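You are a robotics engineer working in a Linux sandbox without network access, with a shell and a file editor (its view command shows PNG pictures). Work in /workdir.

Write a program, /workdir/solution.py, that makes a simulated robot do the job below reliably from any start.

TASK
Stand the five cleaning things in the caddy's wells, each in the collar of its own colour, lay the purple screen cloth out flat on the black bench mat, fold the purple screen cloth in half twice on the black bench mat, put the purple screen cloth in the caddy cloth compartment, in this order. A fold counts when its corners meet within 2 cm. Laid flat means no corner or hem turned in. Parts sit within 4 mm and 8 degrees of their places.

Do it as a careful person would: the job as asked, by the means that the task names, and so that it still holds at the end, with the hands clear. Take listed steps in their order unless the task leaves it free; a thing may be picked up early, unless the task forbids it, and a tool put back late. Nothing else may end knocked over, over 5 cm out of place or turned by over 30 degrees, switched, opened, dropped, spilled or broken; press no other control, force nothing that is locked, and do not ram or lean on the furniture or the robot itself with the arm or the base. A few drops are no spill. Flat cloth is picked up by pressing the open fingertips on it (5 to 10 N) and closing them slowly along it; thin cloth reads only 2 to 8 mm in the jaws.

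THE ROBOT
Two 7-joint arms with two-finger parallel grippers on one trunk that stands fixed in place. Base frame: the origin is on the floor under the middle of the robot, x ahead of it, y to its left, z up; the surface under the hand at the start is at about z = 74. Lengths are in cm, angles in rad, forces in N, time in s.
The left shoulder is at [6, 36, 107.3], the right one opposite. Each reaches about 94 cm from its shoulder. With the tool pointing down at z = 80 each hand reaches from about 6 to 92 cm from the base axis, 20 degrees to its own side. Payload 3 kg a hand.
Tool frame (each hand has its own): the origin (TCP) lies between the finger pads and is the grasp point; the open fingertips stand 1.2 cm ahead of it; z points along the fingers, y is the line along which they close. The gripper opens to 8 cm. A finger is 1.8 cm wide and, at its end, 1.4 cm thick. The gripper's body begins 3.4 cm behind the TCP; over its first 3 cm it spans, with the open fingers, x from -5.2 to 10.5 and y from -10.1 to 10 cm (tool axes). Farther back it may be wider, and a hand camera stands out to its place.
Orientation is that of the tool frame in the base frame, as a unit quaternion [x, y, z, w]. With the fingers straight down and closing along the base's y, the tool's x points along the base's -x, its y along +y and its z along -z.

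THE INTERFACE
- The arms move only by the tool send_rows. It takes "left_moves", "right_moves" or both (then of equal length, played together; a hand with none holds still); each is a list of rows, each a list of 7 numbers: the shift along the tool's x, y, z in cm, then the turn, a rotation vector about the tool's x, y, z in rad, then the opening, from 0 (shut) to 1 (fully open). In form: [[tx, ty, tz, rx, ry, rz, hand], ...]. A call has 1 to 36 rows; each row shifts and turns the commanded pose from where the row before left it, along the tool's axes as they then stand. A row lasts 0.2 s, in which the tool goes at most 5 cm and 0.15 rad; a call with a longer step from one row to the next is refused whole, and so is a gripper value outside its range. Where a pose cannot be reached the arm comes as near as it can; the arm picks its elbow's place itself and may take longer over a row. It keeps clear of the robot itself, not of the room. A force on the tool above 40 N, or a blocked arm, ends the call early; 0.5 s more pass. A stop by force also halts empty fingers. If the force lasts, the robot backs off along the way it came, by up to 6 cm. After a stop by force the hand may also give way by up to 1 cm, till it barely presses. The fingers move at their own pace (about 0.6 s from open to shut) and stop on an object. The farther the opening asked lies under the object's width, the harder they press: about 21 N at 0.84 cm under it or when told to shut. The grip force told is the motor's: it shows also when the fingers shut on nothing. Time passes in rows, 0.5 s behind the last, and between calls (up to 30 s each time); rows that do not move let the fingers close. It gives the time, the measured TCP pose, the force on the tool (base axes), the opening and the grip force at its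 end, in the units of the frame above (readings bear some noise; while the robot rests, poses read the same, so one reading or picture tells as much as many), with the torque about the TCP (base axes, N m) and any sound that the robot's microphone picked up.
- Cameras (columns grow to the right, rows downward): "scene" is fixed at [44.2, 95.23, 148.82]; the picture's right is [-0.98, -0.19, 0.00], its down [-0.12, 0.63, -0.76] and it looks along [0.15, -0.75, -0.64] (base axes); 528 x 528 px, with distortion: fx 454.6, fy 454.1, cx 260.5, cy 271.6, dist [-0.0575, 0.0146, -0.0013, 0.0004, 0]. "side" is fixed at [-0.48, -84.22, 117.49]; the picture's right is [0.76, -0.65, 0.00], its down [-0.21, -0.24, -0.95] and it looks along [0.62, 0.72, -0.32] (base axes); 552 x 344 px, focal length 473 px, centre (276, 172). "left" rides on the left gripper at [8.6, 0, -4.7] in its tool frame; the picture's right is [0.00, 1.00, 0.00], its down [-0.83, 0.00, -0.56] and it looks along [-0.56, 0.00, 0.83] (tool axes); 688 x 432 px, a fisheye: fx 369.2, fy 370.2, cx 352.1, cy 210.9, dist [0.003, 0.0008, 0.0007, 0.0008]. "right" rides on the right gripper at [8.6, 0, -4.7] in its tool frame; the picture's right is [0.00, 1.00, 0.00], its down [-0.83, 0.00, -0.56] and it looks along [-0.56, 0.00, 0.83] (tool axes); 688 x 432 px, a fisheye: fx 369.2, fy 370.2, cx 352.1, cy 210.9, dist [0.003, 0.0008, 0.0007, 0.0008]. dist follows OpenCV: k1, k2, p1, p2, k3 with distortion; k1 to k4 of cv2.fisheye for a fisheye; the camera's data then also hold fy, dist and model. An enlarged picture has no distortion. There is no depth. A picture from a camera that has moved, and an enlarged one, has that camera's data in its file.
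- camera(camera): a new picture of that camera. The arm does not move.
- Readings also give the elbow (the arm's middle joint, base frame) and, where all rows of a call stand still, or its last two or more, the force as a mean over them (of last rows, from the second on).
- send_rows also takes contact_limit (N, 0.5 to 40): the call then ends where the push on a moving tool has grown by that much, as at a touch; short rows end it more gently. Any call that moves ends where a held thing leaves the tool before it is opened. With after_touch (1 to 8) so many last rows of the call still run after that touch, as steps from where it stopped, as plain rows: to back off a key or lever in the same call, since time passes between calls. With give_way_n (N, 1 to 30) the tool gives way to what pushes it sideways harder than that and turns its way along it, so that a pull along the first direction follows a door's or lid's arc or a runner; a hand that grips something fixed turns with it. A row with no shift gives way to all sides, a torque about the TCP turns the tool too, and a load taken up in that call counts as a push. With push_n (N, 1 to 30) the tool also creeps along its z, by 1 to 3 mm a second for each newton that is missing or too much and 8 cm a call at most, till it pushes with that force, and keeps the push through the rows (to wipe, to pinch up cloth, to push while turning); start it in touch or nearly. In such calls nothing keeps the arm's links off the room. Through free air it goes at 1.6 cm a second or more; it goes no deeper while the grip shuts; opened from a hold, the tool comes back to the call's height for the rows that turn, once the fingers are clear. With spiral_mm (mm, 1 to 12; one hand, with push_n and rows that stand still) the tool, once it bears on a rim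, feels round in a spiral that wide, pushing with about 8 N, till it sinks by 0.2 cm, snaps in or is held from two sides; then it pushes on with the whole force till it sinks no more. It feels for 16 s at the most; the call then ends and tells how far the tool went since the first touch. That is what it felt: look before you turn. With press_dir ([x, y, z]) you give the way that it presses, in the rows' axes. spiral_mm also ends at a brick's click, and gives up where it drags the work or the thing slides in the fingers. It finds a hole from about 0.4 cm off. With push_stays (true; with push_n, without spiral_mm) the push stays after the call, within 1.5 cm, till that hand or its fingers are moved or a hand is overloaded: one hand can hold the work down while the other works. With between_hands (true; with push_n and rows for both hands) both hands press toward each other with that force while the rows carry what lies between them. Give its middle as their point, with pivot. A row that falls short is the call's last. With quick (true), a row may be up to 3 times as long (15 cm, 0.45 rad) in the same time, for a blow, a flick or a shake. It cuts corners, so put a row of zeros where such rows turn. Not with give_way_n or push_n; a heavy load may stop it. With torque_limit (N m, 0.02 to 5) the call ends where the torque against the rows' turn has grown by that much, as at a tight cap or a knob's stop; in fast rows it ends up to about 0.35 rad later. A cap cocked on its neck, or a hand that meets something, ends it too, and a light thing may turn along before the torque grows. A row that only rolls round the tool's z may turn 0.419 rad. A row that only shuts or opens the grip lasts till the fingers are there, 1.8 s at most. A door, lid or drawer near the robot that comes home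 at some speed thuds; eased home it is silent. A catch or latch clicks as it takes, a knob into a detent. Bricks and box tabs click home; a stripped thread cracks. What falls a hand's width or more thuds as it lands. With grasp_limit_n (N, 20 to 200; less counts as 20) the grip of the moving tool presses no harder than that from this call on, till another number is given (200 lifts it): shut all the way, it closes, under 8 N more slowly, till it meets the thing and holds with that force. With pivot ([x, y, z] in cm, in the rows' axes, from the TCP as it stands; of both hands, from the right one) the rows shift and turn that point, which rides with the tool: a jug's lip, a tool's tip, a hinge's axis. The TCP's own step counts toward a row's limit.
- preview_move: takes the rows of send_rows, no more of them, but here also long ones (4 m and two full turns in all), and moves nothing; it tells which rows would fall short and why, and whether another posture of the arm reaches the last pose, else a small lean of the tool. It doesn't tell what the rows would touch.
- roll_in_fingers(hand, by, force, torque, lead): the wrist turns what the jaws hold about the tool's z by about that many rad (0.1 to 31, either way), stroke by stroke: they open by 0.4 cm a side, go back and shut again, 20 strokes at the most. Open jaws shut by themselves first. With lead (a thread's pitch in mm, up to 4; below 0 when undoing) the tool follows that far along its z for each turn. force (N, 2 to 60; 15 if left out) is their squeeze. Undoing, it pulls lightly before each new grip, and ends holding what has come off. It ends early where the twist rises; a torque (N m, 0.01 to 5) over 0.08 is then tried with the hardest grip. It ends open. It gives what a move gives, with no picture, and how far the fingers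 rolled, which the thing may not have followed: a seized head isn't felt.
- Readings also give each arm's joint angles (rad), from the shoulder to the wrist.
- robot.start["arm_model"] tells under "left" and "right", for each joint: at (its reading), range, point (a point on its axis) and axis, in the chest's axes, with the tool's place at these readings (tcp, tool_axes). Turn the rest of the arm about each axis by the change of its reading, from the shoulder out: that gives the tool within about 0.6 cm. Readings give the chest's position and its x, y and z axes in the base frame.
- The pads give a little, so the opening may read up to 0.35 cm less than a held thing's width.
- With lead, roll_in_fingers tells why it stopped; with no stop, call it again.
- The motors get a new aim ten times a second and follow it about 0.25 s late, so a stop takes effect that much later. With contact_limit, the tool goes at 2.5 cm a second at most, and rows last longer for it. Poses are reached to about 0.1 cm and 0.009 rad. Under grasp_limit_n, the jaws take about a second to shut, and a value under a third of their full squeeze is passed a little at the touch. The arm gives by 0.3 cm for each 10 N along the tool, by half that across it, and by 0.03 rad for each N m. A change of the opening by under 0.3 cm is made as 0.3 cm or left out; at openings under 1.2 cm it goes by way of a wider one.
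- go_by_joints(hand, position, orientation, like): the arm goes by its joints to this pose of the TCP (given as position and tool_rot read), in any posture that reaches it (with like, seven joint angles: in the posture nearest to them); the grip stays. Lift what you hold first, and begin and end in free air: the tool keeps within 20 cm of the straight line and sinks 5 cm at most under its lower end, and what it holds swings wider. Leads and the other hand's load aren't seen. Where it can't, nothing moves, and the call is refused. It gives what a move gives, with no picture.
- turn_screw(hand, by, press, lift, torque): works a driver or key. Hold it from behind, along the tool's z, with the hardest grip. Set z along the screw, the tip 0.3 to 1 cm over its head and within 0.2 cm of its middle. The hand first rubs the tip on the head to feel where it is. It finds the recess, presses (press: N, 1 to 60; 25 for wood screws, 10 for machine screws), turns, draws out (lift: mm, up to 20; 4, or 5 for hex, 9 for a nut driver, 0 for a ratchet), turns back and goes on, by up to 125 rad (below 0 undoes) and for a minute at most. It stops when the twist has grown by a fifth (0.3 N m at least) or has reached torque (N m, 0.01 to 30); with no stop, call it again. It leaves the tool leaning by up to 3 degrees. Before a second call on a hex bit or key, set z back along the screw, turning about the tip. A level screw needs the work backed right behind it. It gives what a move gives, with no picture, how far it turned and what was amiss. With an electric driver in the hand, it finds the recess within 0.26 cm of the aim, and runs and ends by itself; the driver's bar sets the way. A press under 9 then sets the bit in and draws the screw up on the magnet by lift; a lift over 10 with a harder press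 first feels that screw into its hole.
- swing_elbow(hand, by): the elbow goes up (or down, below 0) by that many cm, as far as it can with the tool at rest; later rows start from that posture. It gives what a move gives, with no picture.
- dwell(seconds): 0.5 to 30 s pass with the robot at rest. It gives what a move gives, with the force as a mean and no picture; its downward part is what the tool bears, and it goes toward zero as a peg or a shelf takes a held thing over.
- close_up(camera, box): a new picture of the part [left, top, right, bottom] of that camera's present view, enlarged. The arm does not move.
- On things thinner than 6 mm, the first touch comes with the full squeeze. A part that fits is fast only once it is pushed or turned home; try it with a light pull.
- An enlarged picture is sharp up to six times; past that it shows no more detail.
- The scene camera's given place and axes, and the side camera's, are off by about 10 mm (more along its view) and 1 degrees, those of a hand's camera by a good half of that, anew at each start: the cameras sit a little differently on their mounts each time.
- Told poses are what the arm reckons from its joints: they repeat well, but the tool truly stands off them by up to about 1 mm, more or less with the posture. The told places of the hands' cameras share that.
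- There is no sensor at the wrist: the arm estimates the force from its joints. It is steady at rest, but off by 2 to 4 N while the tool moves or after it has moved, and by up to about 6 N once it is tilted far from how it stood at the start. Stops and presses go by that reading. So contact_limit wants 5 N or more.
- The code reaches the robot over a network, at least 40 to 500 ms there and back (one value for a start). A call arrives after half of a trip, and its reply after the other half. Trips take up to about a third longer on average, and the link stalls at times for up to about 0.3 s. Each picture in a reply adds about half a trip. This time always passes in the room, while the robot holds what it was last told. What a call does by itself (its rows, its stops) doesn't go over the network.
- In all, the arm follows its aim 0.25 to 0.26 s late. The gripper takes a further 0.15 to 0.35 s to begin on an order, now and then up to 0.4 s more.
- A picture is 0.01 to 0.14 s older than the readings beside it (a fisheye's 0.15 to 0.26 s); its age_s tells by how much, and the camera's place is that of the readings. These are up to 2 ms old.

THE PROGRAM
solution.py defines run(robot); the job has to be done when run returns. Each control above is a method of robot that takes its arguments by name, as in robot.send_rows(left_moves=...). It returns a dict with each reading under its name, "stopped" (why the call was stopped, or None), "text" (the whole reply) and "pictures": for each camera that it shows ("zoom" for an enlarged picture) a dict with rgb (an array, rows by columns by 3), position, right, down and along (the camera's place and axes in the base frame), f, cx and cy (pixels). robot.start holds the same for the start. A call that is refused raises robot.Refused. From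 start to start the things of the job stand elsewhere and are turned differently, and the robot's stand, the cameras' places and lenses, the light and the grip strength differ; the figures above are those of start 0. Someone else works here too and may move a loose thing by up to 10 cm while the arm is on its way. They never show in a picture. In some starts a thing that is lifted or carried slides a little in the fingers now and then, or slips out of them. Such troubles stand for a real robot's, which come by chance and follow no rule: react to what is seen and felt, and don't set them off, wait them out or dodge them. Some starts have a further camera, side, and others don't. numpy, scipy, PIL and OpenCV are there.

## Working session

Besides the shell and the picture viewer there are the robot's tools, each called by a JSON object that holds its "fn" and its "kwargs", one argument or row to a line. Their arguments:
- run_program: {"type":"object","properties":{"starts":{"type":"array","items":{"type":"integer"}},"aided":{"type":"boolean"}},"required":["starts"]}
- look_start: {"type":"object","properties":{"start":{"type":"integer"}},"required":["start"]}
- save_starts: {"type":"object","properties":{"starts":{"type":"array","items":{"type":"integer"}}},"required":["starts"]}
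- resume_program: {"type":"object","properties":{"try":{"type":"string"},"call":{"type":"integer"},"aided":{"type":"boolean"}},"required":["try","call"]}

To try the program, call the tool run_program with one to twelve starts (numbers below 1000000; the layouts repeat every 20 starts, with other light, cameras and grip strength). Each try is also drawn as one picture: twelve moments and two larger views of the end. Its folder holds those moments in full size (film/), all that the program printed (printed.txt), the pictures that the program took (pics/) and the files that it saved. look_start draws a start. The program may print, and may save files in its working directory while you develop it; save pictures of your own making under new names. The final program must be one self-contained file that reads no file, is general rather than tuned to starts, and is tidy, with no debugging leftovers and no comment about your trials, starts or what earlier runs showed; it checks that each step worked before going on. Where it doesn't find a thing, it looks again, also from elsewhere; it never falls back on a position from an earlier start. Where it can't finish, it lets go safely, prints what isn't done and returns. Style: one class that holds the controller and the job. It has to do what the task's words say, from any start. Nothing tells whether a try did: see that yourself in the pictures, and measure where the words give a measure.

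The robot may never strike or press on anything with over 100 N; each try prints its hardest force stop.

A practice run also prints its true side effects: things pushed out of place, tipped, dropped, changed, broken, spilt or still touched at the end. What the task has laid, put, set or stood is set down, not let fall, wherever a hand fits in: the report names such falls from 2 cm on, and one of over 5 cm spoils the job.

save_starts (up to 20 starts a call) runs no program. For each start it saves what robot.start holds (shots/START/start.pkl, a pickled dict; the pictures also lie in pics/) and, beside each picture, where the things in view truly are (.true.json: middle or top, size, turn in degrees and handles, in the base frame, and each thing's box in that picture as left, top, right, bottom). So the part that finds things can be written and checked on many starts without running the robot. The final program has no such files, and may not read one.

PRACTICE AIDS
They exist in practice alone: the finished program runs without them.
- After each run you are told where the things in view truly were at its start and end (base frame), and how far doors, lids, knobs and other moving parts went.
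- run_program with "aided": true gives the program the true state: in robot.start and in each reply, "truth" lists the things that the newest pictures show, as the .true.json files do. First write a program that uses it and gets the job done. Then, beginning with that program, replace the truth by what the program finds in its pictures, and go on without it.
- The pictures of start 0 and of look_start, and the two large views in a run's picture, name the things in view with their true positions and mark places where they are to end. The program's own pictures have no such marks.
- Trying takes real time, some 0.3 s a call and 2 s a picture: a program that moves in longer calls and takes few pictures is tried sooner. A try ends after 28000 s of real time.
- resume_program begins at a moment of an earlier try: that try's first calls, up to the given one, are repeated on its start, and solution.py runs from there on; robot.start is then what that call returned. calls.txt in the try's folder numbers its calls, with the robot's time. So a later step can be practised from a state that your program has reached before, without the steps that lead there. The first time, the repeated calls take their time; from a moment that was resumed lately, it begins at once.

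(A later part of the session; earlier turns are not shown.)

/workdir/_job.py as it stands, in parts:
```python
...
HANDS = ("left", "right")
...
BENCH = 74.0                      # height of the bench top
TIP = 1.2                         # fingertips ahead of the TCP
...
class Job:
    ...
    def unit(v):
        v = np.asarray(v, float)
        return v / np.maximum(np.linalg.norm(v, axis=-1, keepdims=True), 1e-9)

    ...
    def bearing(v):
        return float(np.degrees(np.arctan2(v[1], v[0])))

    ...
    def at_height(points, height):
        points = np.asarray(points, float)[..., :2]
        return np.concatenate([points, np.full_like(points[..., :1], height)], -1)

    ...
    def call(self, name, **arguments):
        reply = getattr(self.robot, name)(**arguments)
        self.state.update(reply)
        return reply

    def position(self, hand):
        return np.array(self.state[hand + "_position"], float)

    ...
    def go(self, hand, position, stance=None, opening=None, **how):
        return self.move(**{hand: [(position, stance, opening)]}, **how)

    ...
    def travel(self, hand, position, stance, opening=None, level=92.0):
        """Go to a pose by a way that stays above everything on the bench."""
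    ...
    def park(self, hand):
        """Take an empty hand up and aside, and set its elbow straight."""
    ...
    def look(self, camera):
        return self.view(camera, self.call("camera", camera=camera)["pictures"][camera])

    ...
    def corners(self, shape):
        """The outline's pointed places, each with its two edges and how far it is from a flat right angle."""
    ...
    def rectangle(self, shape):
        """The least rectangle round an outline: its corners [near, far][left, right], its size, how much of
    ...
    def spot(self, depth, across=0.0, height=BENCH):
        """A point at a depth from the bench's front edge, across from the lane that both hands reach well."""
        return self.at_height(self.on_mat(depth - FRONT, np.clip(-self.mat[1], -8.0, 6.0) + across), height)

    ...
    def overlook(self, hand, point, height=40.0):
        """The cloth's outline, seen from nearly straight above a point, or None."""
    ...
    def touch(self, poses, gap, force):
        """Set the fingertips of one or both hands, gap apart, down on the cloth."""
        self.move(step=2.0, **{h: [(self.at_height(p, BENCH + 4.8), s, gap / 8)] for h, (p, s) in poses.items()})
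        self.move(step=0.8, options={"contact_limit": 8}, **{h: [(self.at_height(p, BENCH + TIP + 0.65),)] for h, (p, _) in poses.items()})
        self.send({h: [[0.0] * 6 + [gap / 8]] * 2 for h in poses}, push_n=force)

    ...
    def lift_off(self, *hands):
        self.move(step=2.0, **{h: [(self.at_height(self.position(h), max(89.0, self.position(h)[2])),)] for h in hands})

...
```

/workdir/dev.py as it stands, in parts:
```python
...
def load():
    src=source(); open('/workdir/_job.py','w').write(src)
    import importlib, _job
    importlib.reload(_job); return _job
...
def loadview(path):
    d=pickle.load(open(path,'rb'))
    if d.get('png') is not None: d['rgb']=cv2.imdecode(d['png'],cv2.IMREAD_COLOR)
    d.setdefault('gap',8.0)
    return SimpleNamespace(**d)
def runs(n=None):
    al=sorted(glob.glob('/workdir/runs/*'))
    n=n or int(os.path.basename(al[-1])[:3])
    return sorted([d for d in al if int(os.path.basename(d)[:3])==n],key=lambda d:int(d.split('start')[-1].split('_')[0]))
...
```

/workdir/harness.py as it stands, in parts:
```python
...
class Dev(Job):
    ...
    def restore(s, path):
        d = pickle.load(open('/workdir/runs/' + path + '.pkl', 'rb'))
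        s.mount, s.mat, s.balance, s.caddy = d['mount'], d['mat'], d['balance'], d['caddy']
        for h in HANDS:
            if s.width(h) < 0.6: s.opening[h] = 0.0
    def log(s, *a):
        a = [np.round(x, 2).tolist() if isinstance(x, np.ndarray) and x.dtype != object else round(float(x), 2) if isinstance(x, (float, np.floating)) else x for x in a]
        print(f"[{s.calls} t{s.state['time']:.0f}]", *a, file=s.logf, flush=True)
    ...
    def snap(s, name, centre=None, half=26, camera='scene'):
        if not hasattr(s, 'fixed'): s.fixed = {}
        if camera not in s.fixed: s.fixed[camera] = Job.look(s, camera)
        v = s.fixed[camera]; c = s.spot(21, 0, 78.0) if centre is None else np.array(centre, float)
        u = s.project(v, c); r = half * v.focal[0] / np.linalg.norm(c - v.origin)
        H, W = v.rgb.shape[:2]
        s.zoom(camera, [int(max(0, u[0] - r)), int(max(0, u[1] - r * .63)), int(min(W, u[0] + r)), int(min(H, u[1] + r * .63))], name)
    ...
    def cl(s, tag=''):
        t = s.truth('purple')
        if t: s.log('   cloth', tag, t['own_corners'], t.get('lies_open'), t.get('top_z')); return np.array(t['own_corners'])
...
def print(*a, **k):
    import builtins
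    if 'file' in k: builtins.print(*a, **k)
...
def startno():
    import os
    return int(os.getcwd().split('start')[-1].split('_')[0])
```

View /workdir/v/a.png

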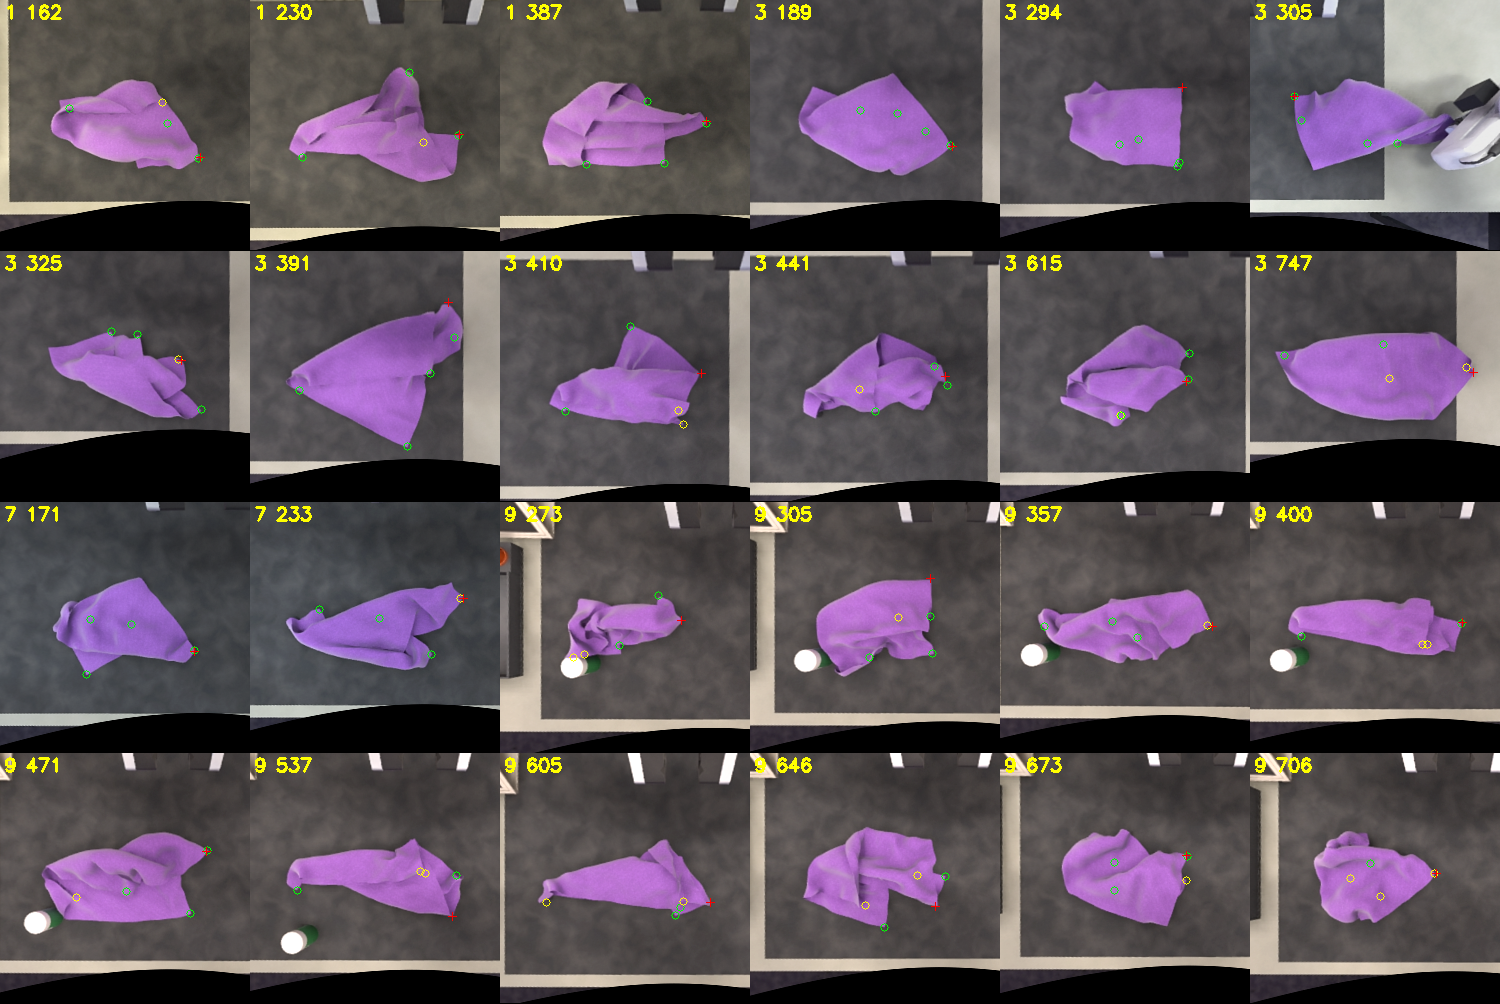

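```bash
cd /workdir && grep -h -A3 "FOLD_AGAIN" runs/040_start*/log.txt | grep BOX | cut -c1-160; python3 tv2.py 40 '^\[(361|279|605|321|340) .*BOX' - 24 12 12; python3 - <<'EOF'
from dev import *
import re
for d in runs(40):
    L=[l for l in open(d+'/log.txt') if 'NOTE' not in l]
    fs={int(re.match(r'v(\d+)',os.path.basename(f)).group(1)):f for f in glob.glob(d+'/v[0-9]*.pkl')}
    for a,b in zip(L,L[1:]):
        if 'FOLD_AGAIN' in a and 'BOX' in b:
            c0=int(b[1:].split()[0]); v=loadview(fs[max(c for c in fs if c<=c0)])
            t=[t for t in v.state['truth'] if 'purple' in t['name']][0]
            print(d[-7:],c0,t['own_corners'], {k:t[k] for k in t if k not in('own_corners','name','box')})
EOF
```

```text
[361 t772] BOX 4 at [61.8, 5.3] size [17.1, 16.6] fill 0.93 gaps [0.9, 0.4, 1.6, 0.9] | open 0.26 top 76.6 d [0.4, 0.8, 0.9, 1.2, 1.3, 1.4] z 74.2
[368 t782] BOX 0 at [61.7, 5.4] size [17.2, 16.9] fill 0.92 gaps [0.6, 0.4, 1.9, 1.0] | open 0.26 top 76.6 d [0.4, 0.8, 0.9, 1.2, 1.3, 1.4] z 74.2
[608 t1373] BOX 0 at [63.9, 3.5] size [20.6, 19.8] fill 0.78 gaps [0.2, 3.7, 4.8, 3.7] | open 0.31 top 77.4 d [1.0, 3.4, 8.5, 8.7, 10.9, 10.9] z 74.5
[279 t661] BOX 0 at [63.1, 0.4] size [17.1, 15.1] fill 0.81 gaps [4.3, 1.0, 0.7, 1.0] | open 0.21 top 76.9 d [0.4, 0.8, 0.9, 1.6, 1.6, 1.9] z 74.1
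[605 t1506] BOX 0 at [65.1, 2.9] size [17.4, 15.1] fill 0.87 gaps [1.5, 2.0, 1.5, 2.4] | open 0.21 top 80.0 d [0.8, 1.4, 1.7, 1.8, 2.4, 3.3] z 74.8
[870 t2261] BOX 0 at [64.4, 7.0] size [17.1, 17.1] fill 0.92 gaps [1.1, 0.9, 1.2, 0.9] | open 0.27 top 76.9 d [0.9, 1.1, 1.2, 1.3, 2.3, 2.4] z 74.2
[321 t757] BOX 4 at [63.5, 8.4] size [16.8, 16.5] fill 0.94 gaps [0.5, 0.8, 1.2, 0.9] | open 0.26 top 76.6 d [0.4, 0.5, 0.9, 1.2, 1.4, 1.8] z 74.2
_start1 361 [[53.4, -2.5, 74.2], [53.8, -2.7, 74.2], [54.7, -2.5, 74.2], [54.5, -1.7, 74.1]] {'centre': [61.2, 5.3, 74.4], 'corners': [[53.9, 13.0, 75.4], [53.4, -2.5, 74.2], [69.2, -2.3, 75.2], [67.9, 13.0, 75.2]], 'top_z': 76.6, 'lies_open': 0.26}
_start1 608 [[53.9, -2.9, 74.5], [62.1, -5.1, 74.1], [64.8, -3.0, 74.1], [54.0, -1.9, 74.2]] {'centre': [64.1, 3.3, 74.9], 'corners': [[53.2, 12.6, 75.8], [53.9, -2.9, 74.5], [73.4, -1.1, 75.5], [68.8, 12.2, 74.9]], 'top_z': 77.4, 'lies_open': 0.31}
_start3 279 [[57.9, -2.3, 74.1], [57.3, -1.8, 74.1], [58.1, -0.4, 74.0], [58.2, -2.0, 74.1]] {'centre': [62.8, -0.5, 74.9], 'corners': [[53.8, -4.1, 74.1], [68.4, -8.2, 76.1], [72.1, 5.3, 75.0], [56.3, 5.5, 74.4]], 'top_z': 76.9, 'lies_open': 0.21}
_start3 605 [[58.3, -0.5, 74.1], [59.2, -3.6, 74.8], [58.1, -2.8, 74.6], [58.4, -2.2, 74.1]] {'centre': [64.5, 2.7, 75.8], 'corners': [[56.7, 8.1, 75.5], [59.0, -4.8, 75.8], [72.3, -1.6, 74.2], [71.6, 7.7, 77.6]], 'top_z': 80.0, 'lies_open': 0.21}
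_start3 870 [[56.9, 1.1, 74.1], [57.8, -1.1, 74.2], [56.9, -1.2, 74.1], [57.3, -0.1, 74.1]] {'centre': [64.1, 7.4, 74.5], 'corners': [[55.6, 14.0, 74.8], [56.9, -1.2, 74.1], [72.7, -0.4, 74.1], [71.0, 15.2, 74.7]], 'top_z': 76.9, 'lies_open': 0.27}
_start7 321 [[56.3, 1.0, 74.1], [55.6, 0.5, 74.1], [55.8, 0.8, 74.2], [56.1, 2.2, 74.1]] {'centre': [63.0, 8.6, 74.4], 'corners': [[55.2, 15.9, 75.4], [55.6, 0.5, 74.1], [71.4, 0.8, 74.2], [70.8, 16.0, 74.9]], 'top_z': 76.6, 'lies_open': 0.26}
```

View /workdir/v/a.png

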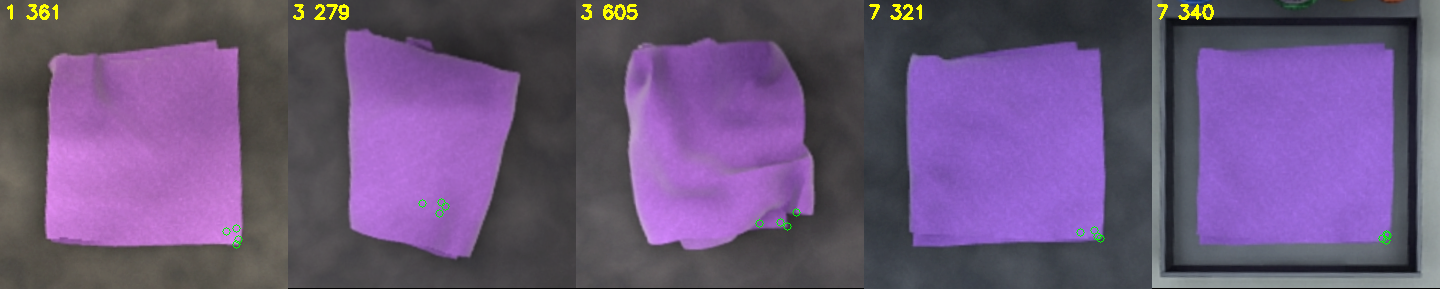

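```bash
cd /workdir && python3 tv2.py 40 'BOX [01].*open (0.9|1.0)' - 12 9 19; python3 - <<'EOF'
import pickle,numpy as np
s=pickle.load(open('/workdir/shots/0/start.pkl','rb'))
np.set_printoptions(precision=3,suppress=True)
for h in ('left','right'):
    for k,v in s['arm_model'][h].items(): print(h,k,np.round(np.array(v),3).tolist())
EOF
grep -h NOTE runs/040_start3/log.txt | cut -c1-190 | head -12
```

```text
left at [0.302, -0.206, 0.105, 2.275, 0.024, 1.072, 0.395]
left range [[-2.862, 2.862], [-1.728, 1.728], [-2.862, 2.862], [0.105, 3.037], [-2.862, 2.862], [-0.576, 3.124], [-3.648, 2.077]]
left point [[6.0, 36.0, 0.0], [6.0, 36.0, 0.0], [-0.17, 37.92, 30.93], [7.24, 34.71, 32.61], [41.95, 20.08, 21.47], [41.95, 20.08, 21.47], [50.07, 16.71, 10.77]]
left axis [[0.0, 0.0, -1.0], [0.298, 0.955, 0.0], [0.195, -0.061, -0.979], [0.394, 0.919, 0.022], [-0.811, 0.337, 0.479], [0.384, 0.923, 0.001], [-0.0, -0.001, 1.0]]
[270 t638] NOTE ['left hand out of reach, approached as far as the arm can: row 19 (row 19: the arm would meet the other arm; short by 1.2 cm and 0.0 rad)']
[474 t1188] NOTE ['right hand out of reach, approached as far as the arm can: row 15 (row 15: the arm is stretched; short by 0.8 cm and 0.07 rad)']
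[476 t1190] NOTE ['right hand out of reach, approached as far as the arm can: row 4 (row 4: the arm is stretched; short by 1.0 cm and 0.052 rad)']
[477 t1192] NOTE ['right hand out of reach, approached as far as the arm can: row 4 (row 4: the arm is stretched; short by 0.9 cm and 0.0 rad)']
[483 t1204] NOTE ['right hand out of reach, approached as far as the arm can: row 1 (row 1: the arm is stretched; short by 1.1 cm and 0.105 rad)']
[485 t1206] NOTE ['right hand out of reach, approached as far as the arm can: row 1 (row 1: the arm is stretched; short by 0.9 cm and 0.052 rad)']
[486 t1208] NOTE ['right hand out of reach, approached as far as the arm can: row 2 (row 2: the arm is stretched; short by 0.8 cm and 0.0 rad)']
[492 t1220] NOTE ['right hand out of reach, approached as far as the arm can: row 1 (row 1: the arm is stretched; short by 1.3 cm and 0.105 rad)']
[504 t1247] NOTE ['right hand out of reach, approached as far as the arm can: row 10 (row 10: the arm is stretched; short by 0.8 cm and 0.07 rad)']
[506 t1251] NOTE ['right hand out of reach, approached as far as the arm can: row 9 (row 9: the arm is stretched; short by 1.0 cm and 0.07 rad)']
[507 t1252] NOTE ['right hand out of reach, approached as far as the arm can: row 2 (row 2: the arm is stretched; short by 0.9 cm and 0.0 rad)']
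[513 t1263] NOTE ['right hand out of reach, approached as far as the arm can: row 1 (row 1: the arm is stretched; short by 1.1 cm and 0.105 rad)']Traceback (most recent call last):
    return bound(*args, **kwds)
numpy._core._exceptions._UFuncOutputCastingError: Cannot cast ufunc 'multiply' output from dtype('float64') to dtype('bool') with casting rule 'same_kind'

During handling of the above exception, another exception occurred:

Traceback (most recent call last):
  File "<stdin>", line 5, in <module>
numpy._core._exceptions._UFuncOutputCastingError: Cannot cast ufunc 'multiply' output from dtype('float64') to dtype('bool') with casting rule 'same_kind'
```

View /workdir/v/a.png

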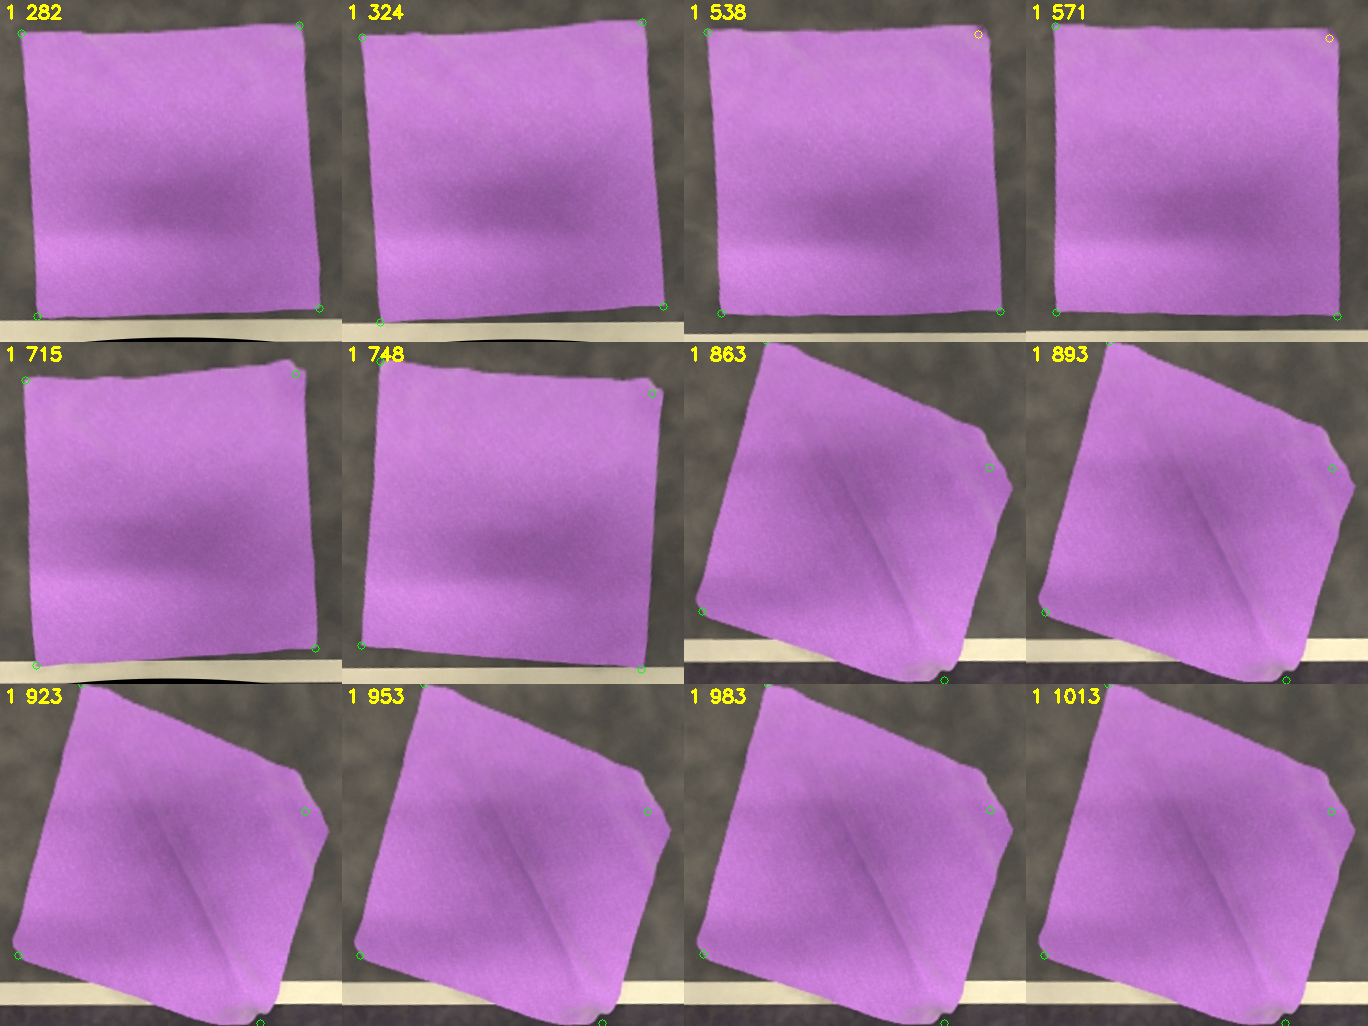

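```bash
cd /workdir && python3 - <<'EOF'
from dev import *
import re
for d in runs(40):
    L=[l for l in open(d+'/log.txt') if 'NOTE' not in l]
    fs={int(re.match(r'v(\d+)',os.path.basename(f)).group(1)):f for f in glob.glob(d+'/v[0-9]*.pkl')}
    for a in L:
        if 'LAY done' in a:
            c0=int(a[1:].split()[0]); cs=sorted(c for c in fs if c>c0)[:2]; out=[]
            for c in cs:
                v=loadview(fs[c]); t=[t for t in v.state['truth'] if 'purple' in t['name']]
                if not t: continue
                t=t[0]; C=np.array(t['own_corners']); out.append((c,t['lies_open'],[C[i].tolist() for i in np.argsort(-C[:,0])[:2]]))
            print(d[-6:],*out)
EOF
```

```text
start1 (271, 0.74, [[68.4, -14.4, 74.2], [68.4, 16.6, 74.7]]) (282, 0.99, [[81.4, -14.2, 74.2], [80.5, 16.7, 74.6]])
start1 (313, 0.76, [[69.5, -14.8, 74.2], [69.5, 16.6, 74.6]]) (324, 1.0, [[82.1, -14.5, 74.2], [80.4, 16.6, 74.6]])
start1 (527, 0.72, [[67.9, 17.1, 74.7], [67.1, -13.2, 75.1]]) (538, 0.99, [[82.2, 17.1, 74.5], [81.9, -13.0, 75.1]])
start1 (560, 0.78, [[69.6, 16.3, 74.5], [68.7, -14.5, 75.1]]) (571, 0.99, [[82.5, 16.1, 74.5], [81.2, -14.4, 75.1]])
start1 (704, 0.74, [[68.7, 15.1, 74.1], [67.4, -15.0, 74.1]]) (715, 1.0, [[80.4, -14.8, 74.1], [79.8, 15.3, 74.1]])
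start1 (737, 0.76, [[69.6, 15.8, 74.1], [68.5, -14.9, 74.1]]) (748, 1.0, [[82.7, 15.5, 74.1], [79.2, -14.7, 74.1]])
start1 (850, 0.66, [[67.9, 15.5, 74.1], [63.1, -12.0, 74.1]]) (861, 0.9, [[81.8, 14.7, 74.2], [67.7, -10.1, 74.1]])
start3 (231, 0.71, [[68.6, -11.1, 74.1], [68.0, 19.7, 74.2]]) (242, 1.0, [[82.1, 19.6, 74.2], [81.1, -11.3, 74.1]])
start3 (556, 0.48, [[61.8, -11.3, 74.1], [57.5, 19.5, 74.1]]) (568, 0.98, [[82.9, 19.2, 74.1], [80.7, -11.5, 74.1]])
start3 (656, 0.71, [[69.0, 18.6, 74.1], [65.8, -10.1, 75.2]]) (667, 0.99, [[82.7, 18.7, 74.1], [82.1, -9.8, 75.4]])
start3 (689, 0.76, [[69.4, 19.6, 74.1], [67.6, -9.9, 75.4]]) (700, 1.0, [[82.7, 19.5, 74.1], [81.6, -9.8, 75.5]])
start3 (722, 0.76, [[69.6, 19.4, 74.1], [67.6, -10.2, 75.4]]) (733, 1.0, [[82.8, 19.5, 74.1], [81.9, -10.0, 75.4]])
start3 (789, 0.71, [[68.3, 17.0, 74.1], [67.1, -14.1, 74.7]]) (800, 0.99, [[82.8, -13.7, 75.1], [82.6, 17.2, 74.1]])
start3 (822, 0.77, [[69.7, 18.2, 74.1], [69.6, -13.4, 74.7]]) (833, 1.0, [[82.9, 18.1, 74.1], [82.2, -13.1, 75.0]])
start3 (1005, 0.49, [[64.0, 15.3, 75.5], [63.3, 2.8, 74.1]]) (1008, 0.49, [[64.0, 15.3, 75.5], [63.3, 2.8, 74.1]])
start7 (213, 0.54, [[65.8, 11.7, 74.3], [59.9, -5.0, 76.7]]) (216, 0.54, [[65.8, 11.7, 74.3], [59.9, -5.0, 76.7]])
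start7 (274, 0.73, [[63.7, -12.4, 74.8], [62.4, 18.1, 74.9]]) (285, 1.0, [[77.6, -12.5, 74.7], [77.3, 18.3, 74.7]])
start9 (512, 0.62, [[50.7, -19.0, 74.8], [47.5, 11.0, 74.1]]) (523, 0.62, [[50.7, -19.0, 74.8], [46.9, 10.7, 74.1]])
start9 (578, 0.58, [[52.9, 7.8, 74.5], [41.9, -19.8, 74.5]]) (589, 0.64, [[56.4, 7.8, 74.4], [42.0, -19.5, 74.5]])
start9 (788, 0.55, [[51.1, 7.8, 74.1], [43.1, -21.7, 74.1]]) (799, 0.6, [[52.9, 7.8, 74.1], [44.1, -21.8, 74.1]])
start9 (875, 0.67, [[53.1, -16.4, 74.1], [49.0, 14.4, 74.1]]) (878, 0.67, [[53.1, -16.4, 74.1], [49.0, 14.4, 74.1]])
start9 (939, 0.46, [[53.2, 7.4, 74.9], [41.5, -2.8, 75.4]]) (942, 0.46, [[53.2, 7.4, 74.9], [41.5, -2.8, 75.4]])
start9 (1150, 0.64, [[51.6, 10.9, 74.1], [49.8, -19.8, 74.2]]) (1161, 0.96, [[67.3, 10.9, 74.1], [64.7, -19.8, 74.2]])
start9 (1183, 0.75, [[53.5, 12.6, 74.1], [51.8, -16.5, 75.8]]) (1186, 0.75, [[53.5, 12.6, 74.1], [51.8, -16.5, 75.8]])
start9 (1246, 0.63, [[53.5, -6.8, 74.1], [50.9, 10.6, 74.1]]) (1249, 0.63, [[53.5, -6.8, 74.1], [50.9, 10.6, 74.1]])
```

```bash
cd /workdir && python3 - <<'EOF'
from dev import *
import re
for d,h,lo,hi in (('runs/040_start9','left',10,60),('runs/040_start1','right',130,900)):
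    fs={int(re.match(r'v(\d+)',os.path.basename(f)).group(1)):f for f in glob.glob(d+'/v[0-9]*.pkl')}
    last=None
    for c in sorted(fs):
        if lo<=c<=hi:
            s=pickle.load(open(fs[c],'rb'))['state']; q=np.round(s[h+'_joint angles'],1)
            if last is None or abs(q[2]-last[2])>0.25 or h=='left': print(c,np.round(s[h+'_position']).tolist(),q.tolist(),np.round(s[h+'_elbow']).tolist()); last=q
EOF
head -c 1500 runs/040_start9/calls.txt | head -12
```

```text
11 [43.0, 14.0, 92.0] [0.4, 0.3, 0.0, 2.1, 0.3, 1.5, 0.3] [22.0, 29.0, 135.0]
12 [43.0, 14.0, 92.0] [0.4, 0.3, 0.0, 2.1, 0.3, 1.5, 0.3] [22.0, 29.0, 135.0]
14 [49.0, 13.0, 97.0] [0.4, -0.1, 0.1, 2.5, -0.1, 0.6, 0.4] [10.0, 33.0, 140.0]
15 [49.0, 13.0, 97.0] [0.4, -0.1, 0.1, 2.5, -0.1, 0.6, 0.4] [10.0, 33.0, 140.0]
17 [60.0, 34.0, 92.0] [0.2, 0.2, -0.2, 2.3, 0.0, 0.6, 0.0] [19.0, 35.0, 137.0]
20 [40.0, 21.0, 98.0] [0.4, -0.4, 0.0, 2.7, 0.0, 0.8, 1.7] [2.0, 37.0, 140.0]
24 [42.0, 40.0, 104.0] [-0.1, -0.5, -0.0, 2.7, -0.0, 1.0, -0.1] [-3.0, 36.0, 139.0]
27 [36.0, 49.0, 90.0] [0.6, -0.4, -1.3, 2.8, 0.1, 0.8, -2.2] [2.0, 49.0, 137.0]
30 [37.0, 42.0, 79.0] [1.5, -0.4, -2.0, 2.8, 0.2, 0.4, -2.3] [12.0, 53.0, 134.0]
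34 [46.0, 9.0, 80.0] [-1.5, -0.7, 2.4, 2.3, 2.3, -0.1, -1.2] [10.0, 10.0, 127.0]
39 [45.0, 9.0, 90.0] [-2.1, -0.4, 2.9, 2.1, 2.8, -0.5, -2.1] [18.0, 21.0, 134.0]
42 [45.0, 9.0, 88.0] [-2.1, -0.4, 2.8, 2.1, 2.8, -0.5, -2.1] [18.0, 21.0, 133.0]
50 [45.0, 9.0, 89.0] [-2.1, -0.4, 2.9, 2.1, 2.9, -0.5, -2.1] [18.0, 21.0, 133.0]
53 [44.0, 9.0, 87.0] [-2.1, -0.4, 2.9, 2.1, 2.9, -0.5, -2.1] [18.0, 20.0, 133.0]
132 [49.0, -40.0, 104.0] [0.2, -0.3, -0.3, 2.5, -0.1, 1.0, 0.0] [4.0, -39.0, 140.0]
164 [58.0, -13.0, 89.0] [0.4, 0.3, -0.0, 2.2, 0.0, 0.7, 0.0] [22.0, -29.0, 135.0]
218 [80.0, -8.0, 89.0] [0.2, 1.0, 0.3, 1.1, -0.3, 1.1, -1.7] [36.0, -28.0, 118.0]
364 [50.0, -40.0, 104.0] [-0.1, -0.3, 0.0, 2.5, 0.0, 1.0, -0.1] [5.0, -35.0, 140.0]
372 [62.0, 5.0, 100.0] [0.3, 0.7, 0.4, 1.3, -0.1, 1.4, 0.7] [30.0, -25.0, 127.0]
398 [63.0, -33.0, 78.0] [-0.1, 0.6, 0.1, 2.1, -0.2, 0.5, -0.6] [30.0, -37.0, 129.0]
441 [61.0, 18.0, 89.0] [0.4, 1.1, 0.8, 1.1, -0.7, 1.2, -2.8] [33.0, -20.0, 117.0]
454 [66.0, -12.0, 106.0] [0.1, 0.5, 0.3, 1.4, -0.0, 1.5, 0.4] [27.0, -31.0, 132.0]
527 [59.0, -0.0, 108.0] [0.1, 0.5, 0.6, 1.4, -0.1, 1.5, 0.7] [26.0, -29.0, 132.0]
547 [54.0, -14.0, 76.0] [0.0, 0.6, 0.3, 2.2, -0.5, 0.4, -0.8] [30.0, -32.0, 129.0]
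560 [59.0, -0.0, 108.0] [0.1, 0.5, 0.6, 1.4, -0.1, 1.5, 0.7] [27.0, -29.0, 132.0]
633 [63.0, -33.0, 77.0] [-0.3, 0.6, 0.3, 2.1, -0.4, 0.5, -0.5] [30.0, -41.0, 129.0]
683 [81.0, -9.0, 89.0] [0.0, 1.1, 0.6, 0.9, -0.6, 1.2, -1.6] [37.0, -31.0, 115.0]
704 [59.0, -0.0, 108.0] [-0.1, 0.6, 0.9, 1.4, -0.3, 1.5, 0.8] [28.0, -32.0, 131.0]
724 [53.0, -16.0, 76.0] [-0.3, 0.6, 0.6, 2.3, -0.8, 0.5, -0.6] [30.0, -38.0, 129.0]
737 [59.0, -0.0, 108.0] [-0.1, 0.6, 0.9, 1.4, -0.3, 1.6, 0.8] [29.0, -32.0, 130.0]
774 [63.0, -33.0, 77.0] [-0.5, 0.7, 0.5, 2.1, -0.7, 0.6, -0.3] [30.0, -45.0, 127.0]
795 [62.0, -6.0, 112.0] [-0.1, 0.6, 0.8, 1.3, -0.2, 1.7, 0.7] [28.0, -33.0, 131.0]
797 [58.0, 15.0, 89.0] [0.1, 1.2, 1.1, 1.4, -1.1, 1.3, -2.3] [36.0, -27.0, 117.0]
809 [66.0, -12.0, 106.0] [-0.2, 0.6, 0.7, 1.4, -0.3, 1.6, 0.5] [29.0, -35.0, 130.0]
850 [59.0, -0.0, 108.0] [-1.8, -0.7, 2.0, 1.3, 0.7, 1.7, 0.2] [20.0, -15.0, 129.0]
874 [70.0, 9.0, 96.0] [-2.4, -1.2, 2.8, 0.4, 0.2, 1.6, -0.9] [32.0, -17.0, 111.0]
893 [59.0, 5.0, 112.0] [-2.0, -0.7, 2.2, 1.1, 0.7, 1.8, 0.4] [22.0, -16.0, 127.0]
1 1.9 s send_rows
2 2.0 s camera
3 2.1 s camera
4 4.8 s send_rows
5 4.9 s camera
6 5.0 s camera
7 8.4 s send_rows
8 8.5 s camera
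9 8.6 s camera
10 10.8 s send_rows
11 10.9 s camera
12 11.0 s camera
```

```bash
cd /workdir && cat > exp2.py <<'EOF'
def run(robot):
    j = Dev(robot); j.restore('040_start9/v027_left')
    def q(t): j.log(t, np.array(j.state['left_joint angles']), np.array(j.state['left_elbow']), j.position('left'))
    q('start')
    for k in range(3):
        r = j.call('swing_elbow', hand='left', by=10); q('swing'); j.log(r['text'][:200])
    j.go('left', [37, 42, 84], (-90, 32)); q('low')
    r = j.call('swing_elbow', hand='left', by=10); q('swing')
    j.go('left', [45, 9, 88], (0, 20), step=2.5, turn=6); q('there')
    r = j.call('swing_elbow', hand='left', by=10); q('swing')
    r = j.call('swing_elbow', hand='left', by=10); q('swing')
    r = j.call('preview_move', left_moves=[[0,0,0,0,0,0,1],[-60,0,0,0,0,0,1]], right_moves=[[0,0,0,0,0,0,1],[0,30,0,0,0,0,1]]); j.log({k: v for k, v in r.items() if k not in ('truth','pictures')})
    r = j.call('preview_move', left_moves=[[0,0,0,0,0,0,1],[-6,0,0,0,0,0,1]]); j.log({k: v for k, v in r.items() if k not in ('truth','pictures')})
EOF
python3 dev.py exp2.py
```

```text
(no output)
```

{"fn": "resume_program", "kwargs": {
  "try": "040_start9",
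  "call": 27,
  "aided": true
}}

```text
start 9: the program ran to its end; ended at 46 s after 10 calls; force stops 0; side effects: none; picture: runs/041_start9/film.png
truly, at the start (base frame, cm): blue screen spray middle [36.8, -44.6, 79.5], turned 125.0 degrees; red screen brush middle [36.2, 27.3, 78.5], turned -118.0 degrees; green polish jar middle [36.5, 42.0, 76.9], turned 132.0 degrees; yellow swab tube middle [37.6, -55.0, 78.0], turned 137.0 degrees; orange dust blower middle [70.1, -44.0, 79.2], turned 25.0 degrees; purple screen cloth middle [54.7, -46.4, 76.6], its own corners [[47.6, -37.8, 75.5], [53.1, -46.2, 74.1], [62.5, -48.9, 74.2], [48.9, -40.2, 77.5]], 16% lying open; black bench mat top [56.4, -9.0, 74.0], turned -90.0 degrees; caddy cloth compartment top [52.6, 33.5, 74.5], turned 90.0 degrees
truly, at the end (base frame, cm): blue screen spray middle [36.8, -44.6, 79.5], turned 125.0 degrees; red screen brush middle [36.2, 27.3, 78.5], turned -118.0 degrees; green polish jar middle [36.5, 42.0, 76.9], turned 132.0 degrees; yellow swab tube middle [37.6, -55.0, 78.0], turned 137.0 degrees; orange dust blower middle [70.1, -44.0, 79.2], turned 25.0 degrees; purple screen cloth middle [54.7, -46.4, 76.6], its own corners [[47.6, -37.8, 75.5], [53.1, -46.2, 74.1], [62.5, -48.9, 74.2], [48.9, -40.2, 77.5]], 16% lying open; black bench mat top [56.4, -9.0, 74.0], turned -90.0 degrees; caddy cloth compartment top [52.6, 33.5, 74.5], turned 90.0 degrees; screen care caddy middle [55.2, 33.5, 75.5], turned -90.0 degrees; green feed bar middle [36.9, 4.0, 45.7], turned 0.0 degrees; caddy leaflet middle [79.7, 38.1, 87.3], turned -91.0 degrees
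truly, parts that move: brown carton right bottom flap turns from 90 (shut) to 0 (open) degrees: -0 at the start, -0 to -0 on the way, -0 at the end; brown carton right wall turns from 90 (shut) to 0 (open) degrees: 2 at the start, 2 to 2 on the way, 2 at the end; brown carton back bottom flap turns from 90 (shut) to 0 (open) degrees: 0 at the start, 0 to 0 on the way, 0 at the end; brown carton back wall turns from 90 (shut) to 0 (open) degrees: 178 at the start, 178 to 178 on the way, 178 at the end
```

```bash
cd /workdir && cat runs/041*/log.txt | cut -c1-900
```

```text
[0 t35] start [0.61, -0.42, -1.28, 2.76, 0.08, 0.84, -2.22] [1.8, 48.51, 137.18] [36.5, 48.69, 89.64]
[1 t37] swing [-0.06, -0.16, -0.54, 2.74, 0.48, 0.92, -2.52] [7.8, 40.3, 139.61] [36.46, 48.68, 89.66]
[1 t37] time: 36.6
left_position: [36.46, 48.68, 89.66]
left_tool_rot: [0.681, 0.68, -0.193, 0.194]
left_wrist_force: [-0.3, 0.6, 0.1]
left_ft_torque: [-0.29, 0.03, -0.04]
left_grip_width: 6.21
left_gripper_f
[2 t38] swing [-0.06, -0.16, -0.54, 2.74, 0.48, 0.92, -2.52] [7.81, 40.4, 139.62] [36.46, 48.7, 89.67]
[2 t38] time: 37.5
left_position: [36.46, 48.7, 89.67]
left_tool_rot: [0.681, 0.68, -0.193, 0.194]
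left_wrist_force: [-0.3, 0.7, 0.0]
left_ft_torque: [-0.3, 0.01, -0.02]
left_grip_width: 6.21
left_gripper_for
[3 t38] swing [-0.06, -0.16, -0.54, 2.74, 0.48, 0.92, -2.52] [7.81, 40.4, 139.62] [36.46, 48.7, 89.67]
[3 t38] time: 38.3
left_position: [36.46, 48.7, 89.67]
left_tool_rot: [0.681, 0.68, -0.193, 0.194]
left_wrist_force: [-0.3, 0.7, 0.0]
left_ft_torque: [-0.3, 0.03, 0.0]
left_grip_width: 6.21
left_gripper_force
[4 t40] low [0.08, -0.01, -0.44, 2.81, 0.81, 0.74, -2.65] [13.29, 39.02, 139.03] [36.95, 41.97, 84.03]
[5 t40] swing [0.08, -0.01, -0.45, 2.81, 0.8, 0.74, -2.65] [13.29, 39.02, 139.03] [36.95, 42.0, 84.03]
[6 t44] there [0.5, 0.39, 0.35, 2.14, 2.32, -0.53, -1.62] [21.3, 24.31, 133.68] [45.12, 9.11, 88.08]
[7 t45] swing [0.5, 0.39, 0.35, 2.15, 2.32, -0.53, -1.62] [21.3, 24.31, 133.68] [45.16, 9.08, 88.09]
[8 t46] swing [0.5, 0.38, 0.35, 2.15, 2.32, -0.53, -1.62] [21.3, 24.31, 133.68] [45.16, 9.08, 88.1]
[9 t46] {'stopped': None, 'text': 'left hand would fall short: row 2 (row 2: joint 5, 6 at its end (1 is at the shoulder); short by 52.0 cm and 0.0 rad; no clear posture reaches the last pose from here)', 'left hand would fall short': 'row 2 (row 2: joint 5, 6 at its end (1 is at the shoulder); short by 52.0 cm and 0.0 rad; no clear posture reaches the last pose from here)'}
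[10 t46] {'stopped': None, 'text': 'every row is in reach', 'every row is in reach': ''}
```

```bash
cd /workdir && awk -F'[][ ]' '$2>=503 && $2<=523' runs/040_start9/log.txt | cut -c1-260; grep NOTE runs/040_start9/log.txt | awk -F'[][ ]' '$2>=259' | sed -E 's/.*\[.(left|right).*\(row[s]? [0-9, -]*: ([^;(]*).*/\1 \2/' | sort | uniq -c; python3 - <<'EOF'
from dev import *
import re
for d,h,lo,hi in (('runs/040_start9','right',480,600),):
    fs={int(re.match(r'v(\d+)',os.path.basename(f)).group(1)):f for f in glob.glob(d+'/v[0-9]*.pkl')}
    for c in sorted(fs):
        if lo<=c<=hi:
            s=pickle.load(open(fs[c],'rb'))['state']; q=np.round(s[h+'_joint angles'],1)
            print(c,np.round(s[h+'_position']).tolist(),q.tolist(),np.round(s['left_position']).tolist(),np.round(s['left_joint angles'],1).tolist())
EOF
```

```text
[503 t981] OPEN_OUT done
[505 t990]   stretch 26.83
[508 t1003] LAY done
[518 t1024] STOP stopped in row 14 (right hand): the force on the tool passed its limit at 40 N (the readings are from after the stop); the command
[520 t1028] DRAW_BACK done
[523 t1033] BOX 0 at [41.0, -3.8] size [20.9, 30.7] fill 0.91 gaps [0.2, 1.7, 4.4, 0.4] | open 0.62 top 80.5 d [17.7, 24.8, 30.0, 30.4, 34.7, 38.6] z 74.8
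     14 right joint 4 at its end 
482 [48.0, -36.0, 77.0] [-1.0, 0.5, 0.8, 2.5, -1.0, 0.4, -0.0] [52.0, -5.0, 106.0] [0.3, 0.5, 0.4, 1.4, 0.1, 1.6, 0.7]
484 [48.0, -36.0, 77.0] [-1.0, 0.5, 0.8, 2.5, -1.0, 0.4, -0.0] [50.0, 0.0, 89.0] [0.3, 0.3, 0.4, 2.2, -0.2, 0.7, 0.1]
496 [41.0, -25.0, 78.0] [-0.7, 0.4, 0.8, 2.7, -1.1, 0.3, 0.3] [58.0, -3.0, 106.0] [0.3, 0.7, 0.4, 1.2, 0.0, 1.7, 0.7]
498 [41.0, -25.0, 78.0] [-0.7, 0.4, 0.8, 2.7, -1.1, 0.3, 0.3] [60.0, -7.0, 89.0] [0.1, 0.8, 0.7, 1.6, -0.6, 1.0, -1.3]
512 [50.0, -3.0, 108.0] [-1.6, -0.5, 1.9, 1.7, 0.6, 1.8, 0.2] [42.0, 40.0, 104.0] [-0.1, -0.5, -0.0, 2.7, -0.0, 1.0, -0.1]
523 [56.0, -3.0, 112.0] [-0.2, 0.6, 0.9, 1.3, -0.1, 1.8, 0.8] [42.0, 40.0, 104.0] [-0.1, -0.5, 0.0, 2.7, 0.0, 1.0, -0.1]
525 [51.0, -19.0, 89.0] [-0.8, 0.3, 1.2, 2.4, -0.5, 0.6, -0.9] [42.0, 40.0, 104.0] [-0.1, -0.5, 0.0, 2.7, 0.0, 1.0, -0.1]
537 [56.0, -15.0, 106.0] [-2.0, -0.4, 2.2, 1.7, 0.4, 1.7, 0.1] [42.0, 40.0, 104.0] [-0.1, -0.5, 0.0, 2.7, 0.0, 1.0, -0.1]
539 [43.0, -22.0, 89.0] [-1.9, 0.2, 2.2, 2.7, -0.3, 0.5, 1.0] [42.0, 40.0, 104.0] [-0.1, -0.5, 0.0, 2.7, 0.0, 1.0, -0.1]
548 [48.0, -36.0, 77.0] [-2.3, -0.5, 2.5, 2.5, 0.9, 0.4, -1.5] [52.0, -5.0, 106.0] [0.3, 0.5, 0.4, 1.4, 0.1, 1.6, 0.7]
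550 [48.0, -36.0, 77.0] [-2.3, -0.5, 2.5, 2.5, 0.9, 0.4, -1.5] [42.0, -2.0, 89.0] [0.3, 0.2, 0.5, 2.3, -0.2, 0.6, 0.1]
562 [41.0, -20.0, 78.0] [-1.9, -0.4, 2.5, 2.7, 0.9, 0.3, -1.1] [58.0, -3.0, 106.0] [0.3, 0.7, 0.4, 1.2, 0.0, 1.7, 0.7]
564 [41.0, -20.0, 78.0] [-1.9, -0.4, 2.5, 2.7, 0.9, 0.3, -1.1] [62.0, -2.0, 89.0] [0.0, 0.7, 0.7, 1.7, -0.5, 0.9, -1.3]
578 [50.0, -3.0, 108.0] [-1.5, -0.9, 1.6, 1.6, 0.9, 2.0, 0.0] [42.0, 40.0, 104.0] [-0.1, -0.5, -0.0, 2.7, -0.0, 1.0, -0.1]
589 [56.0, -3.0, 112.0] [-1.8, -0.9, 1.7, 1.3, 1.0, 2.1, 0.1] [42.0, 40.0, 104.0] [-0.1, -0.5, 0.0, 2.7, 0.0, 1.0, -0.1]
591 [44.0, -1.0, 112.0] [-1.3, -0.9, 1.4, 1.7, 0.9, 2.0, 0.1] [42.0, 40.0, 104.0] [-0.1, -0.5, 0.0, 2.7, 0.0, 1.0, -0.1]
593 [57.0, 8.0, 89.0] [-1.7, -0.9, 2.2, 1.7, 0.8, 1.0, -2.7] [42.0, 40.0, 104.0] [-0.1, -0.5, 0.0, 2.7, 0.0, 1.0, -0.1]
```

View /workdir/runs/040_start9/film.png

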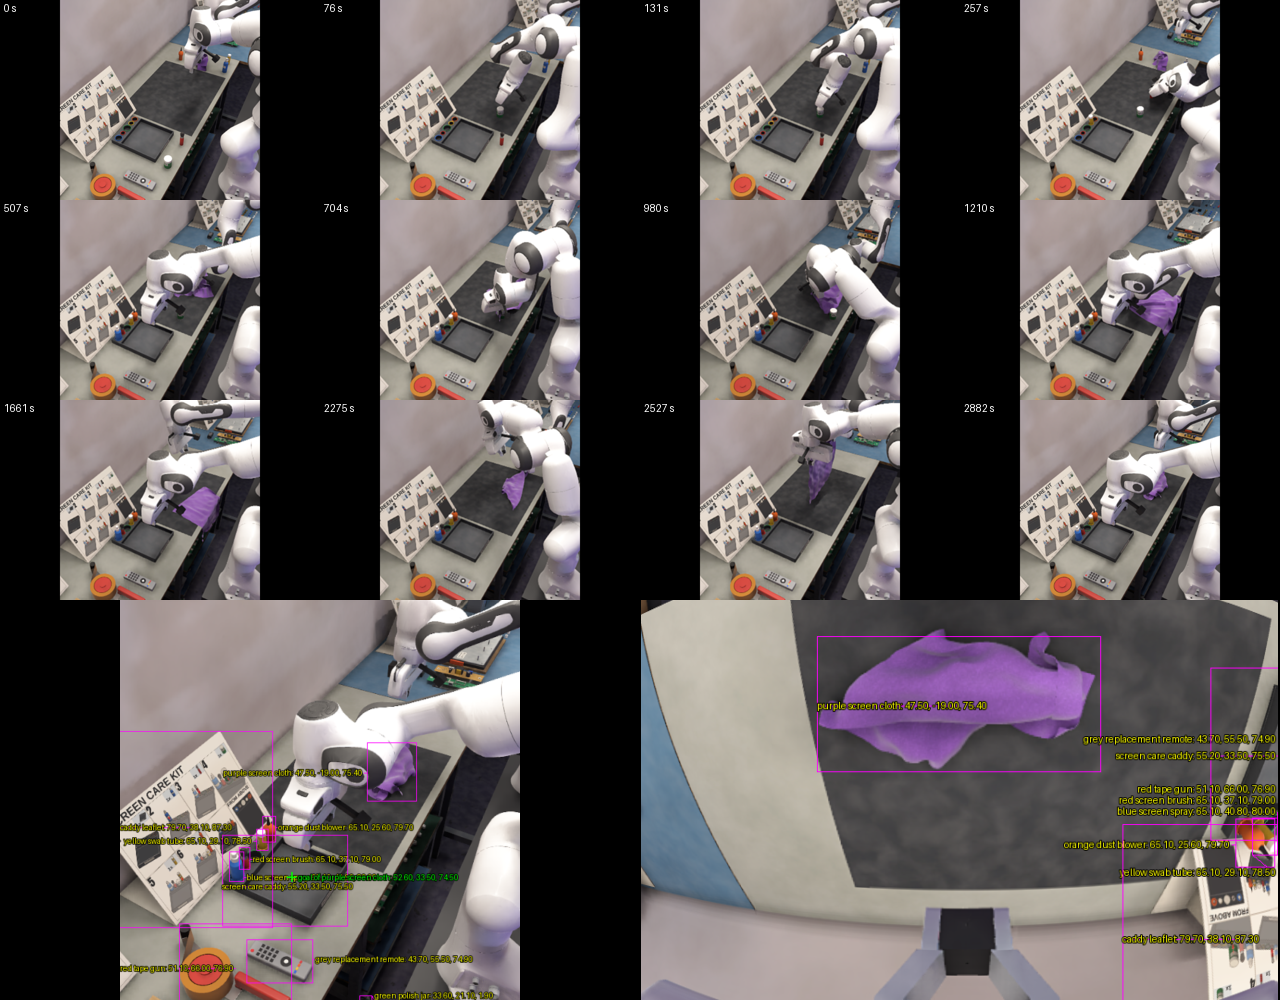

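```bash
cd /workdir
cat > exp2.py <<'EOF'
def run(robot):
    j = Dev(robot); st = startno(); j.restore({3: '040_start3/v700_right', 1: '040_start1/v748_right'}[st])
    for h in HANDS: j.park(h)
    box = j.rectangle(j.overlook('right', j.spot(21), 46)); j.cl('before')
    c = box.corners[1, 1]; out = j.unit(c - box.middle); yaw = j.bearing(out)
    def close(n):
        j.travel('right', j.at_height(c - out * 4, 86), (yaw, 20), 1.0); j.look('right', n + 'a')
        j.snap(n + 'b', j.at_height(c, 75), 6); j.cl(n)
    close('c0')
    for k, z in enumerate((0.45, 0.2)):
        st = (yaw, 0)
        j.travel('right', j.at_height(c - out * 6, 80), st, 0.0)
        j.go('right', j.at_height(c - out * 6, BENCH + TIP + z), st, step=1.0)
        j.go('right', j.at_height(c + out * 0.5, BENCH + TIP + z), st, step=0.5); j.cl('swept')
        j.lift_off('right'); close(f'c{k + 1}')
    j.touch({'right': (j.at_height(c - out * 1.0, 76), (yaw, 0))}, 0.0, 10); j.call('dwell', seconds=3); j.cl('pressed')
    j.lift_off('right'); close('c3')
EOF
python3 dev.py exp2.py
```

```text
(no output)
```

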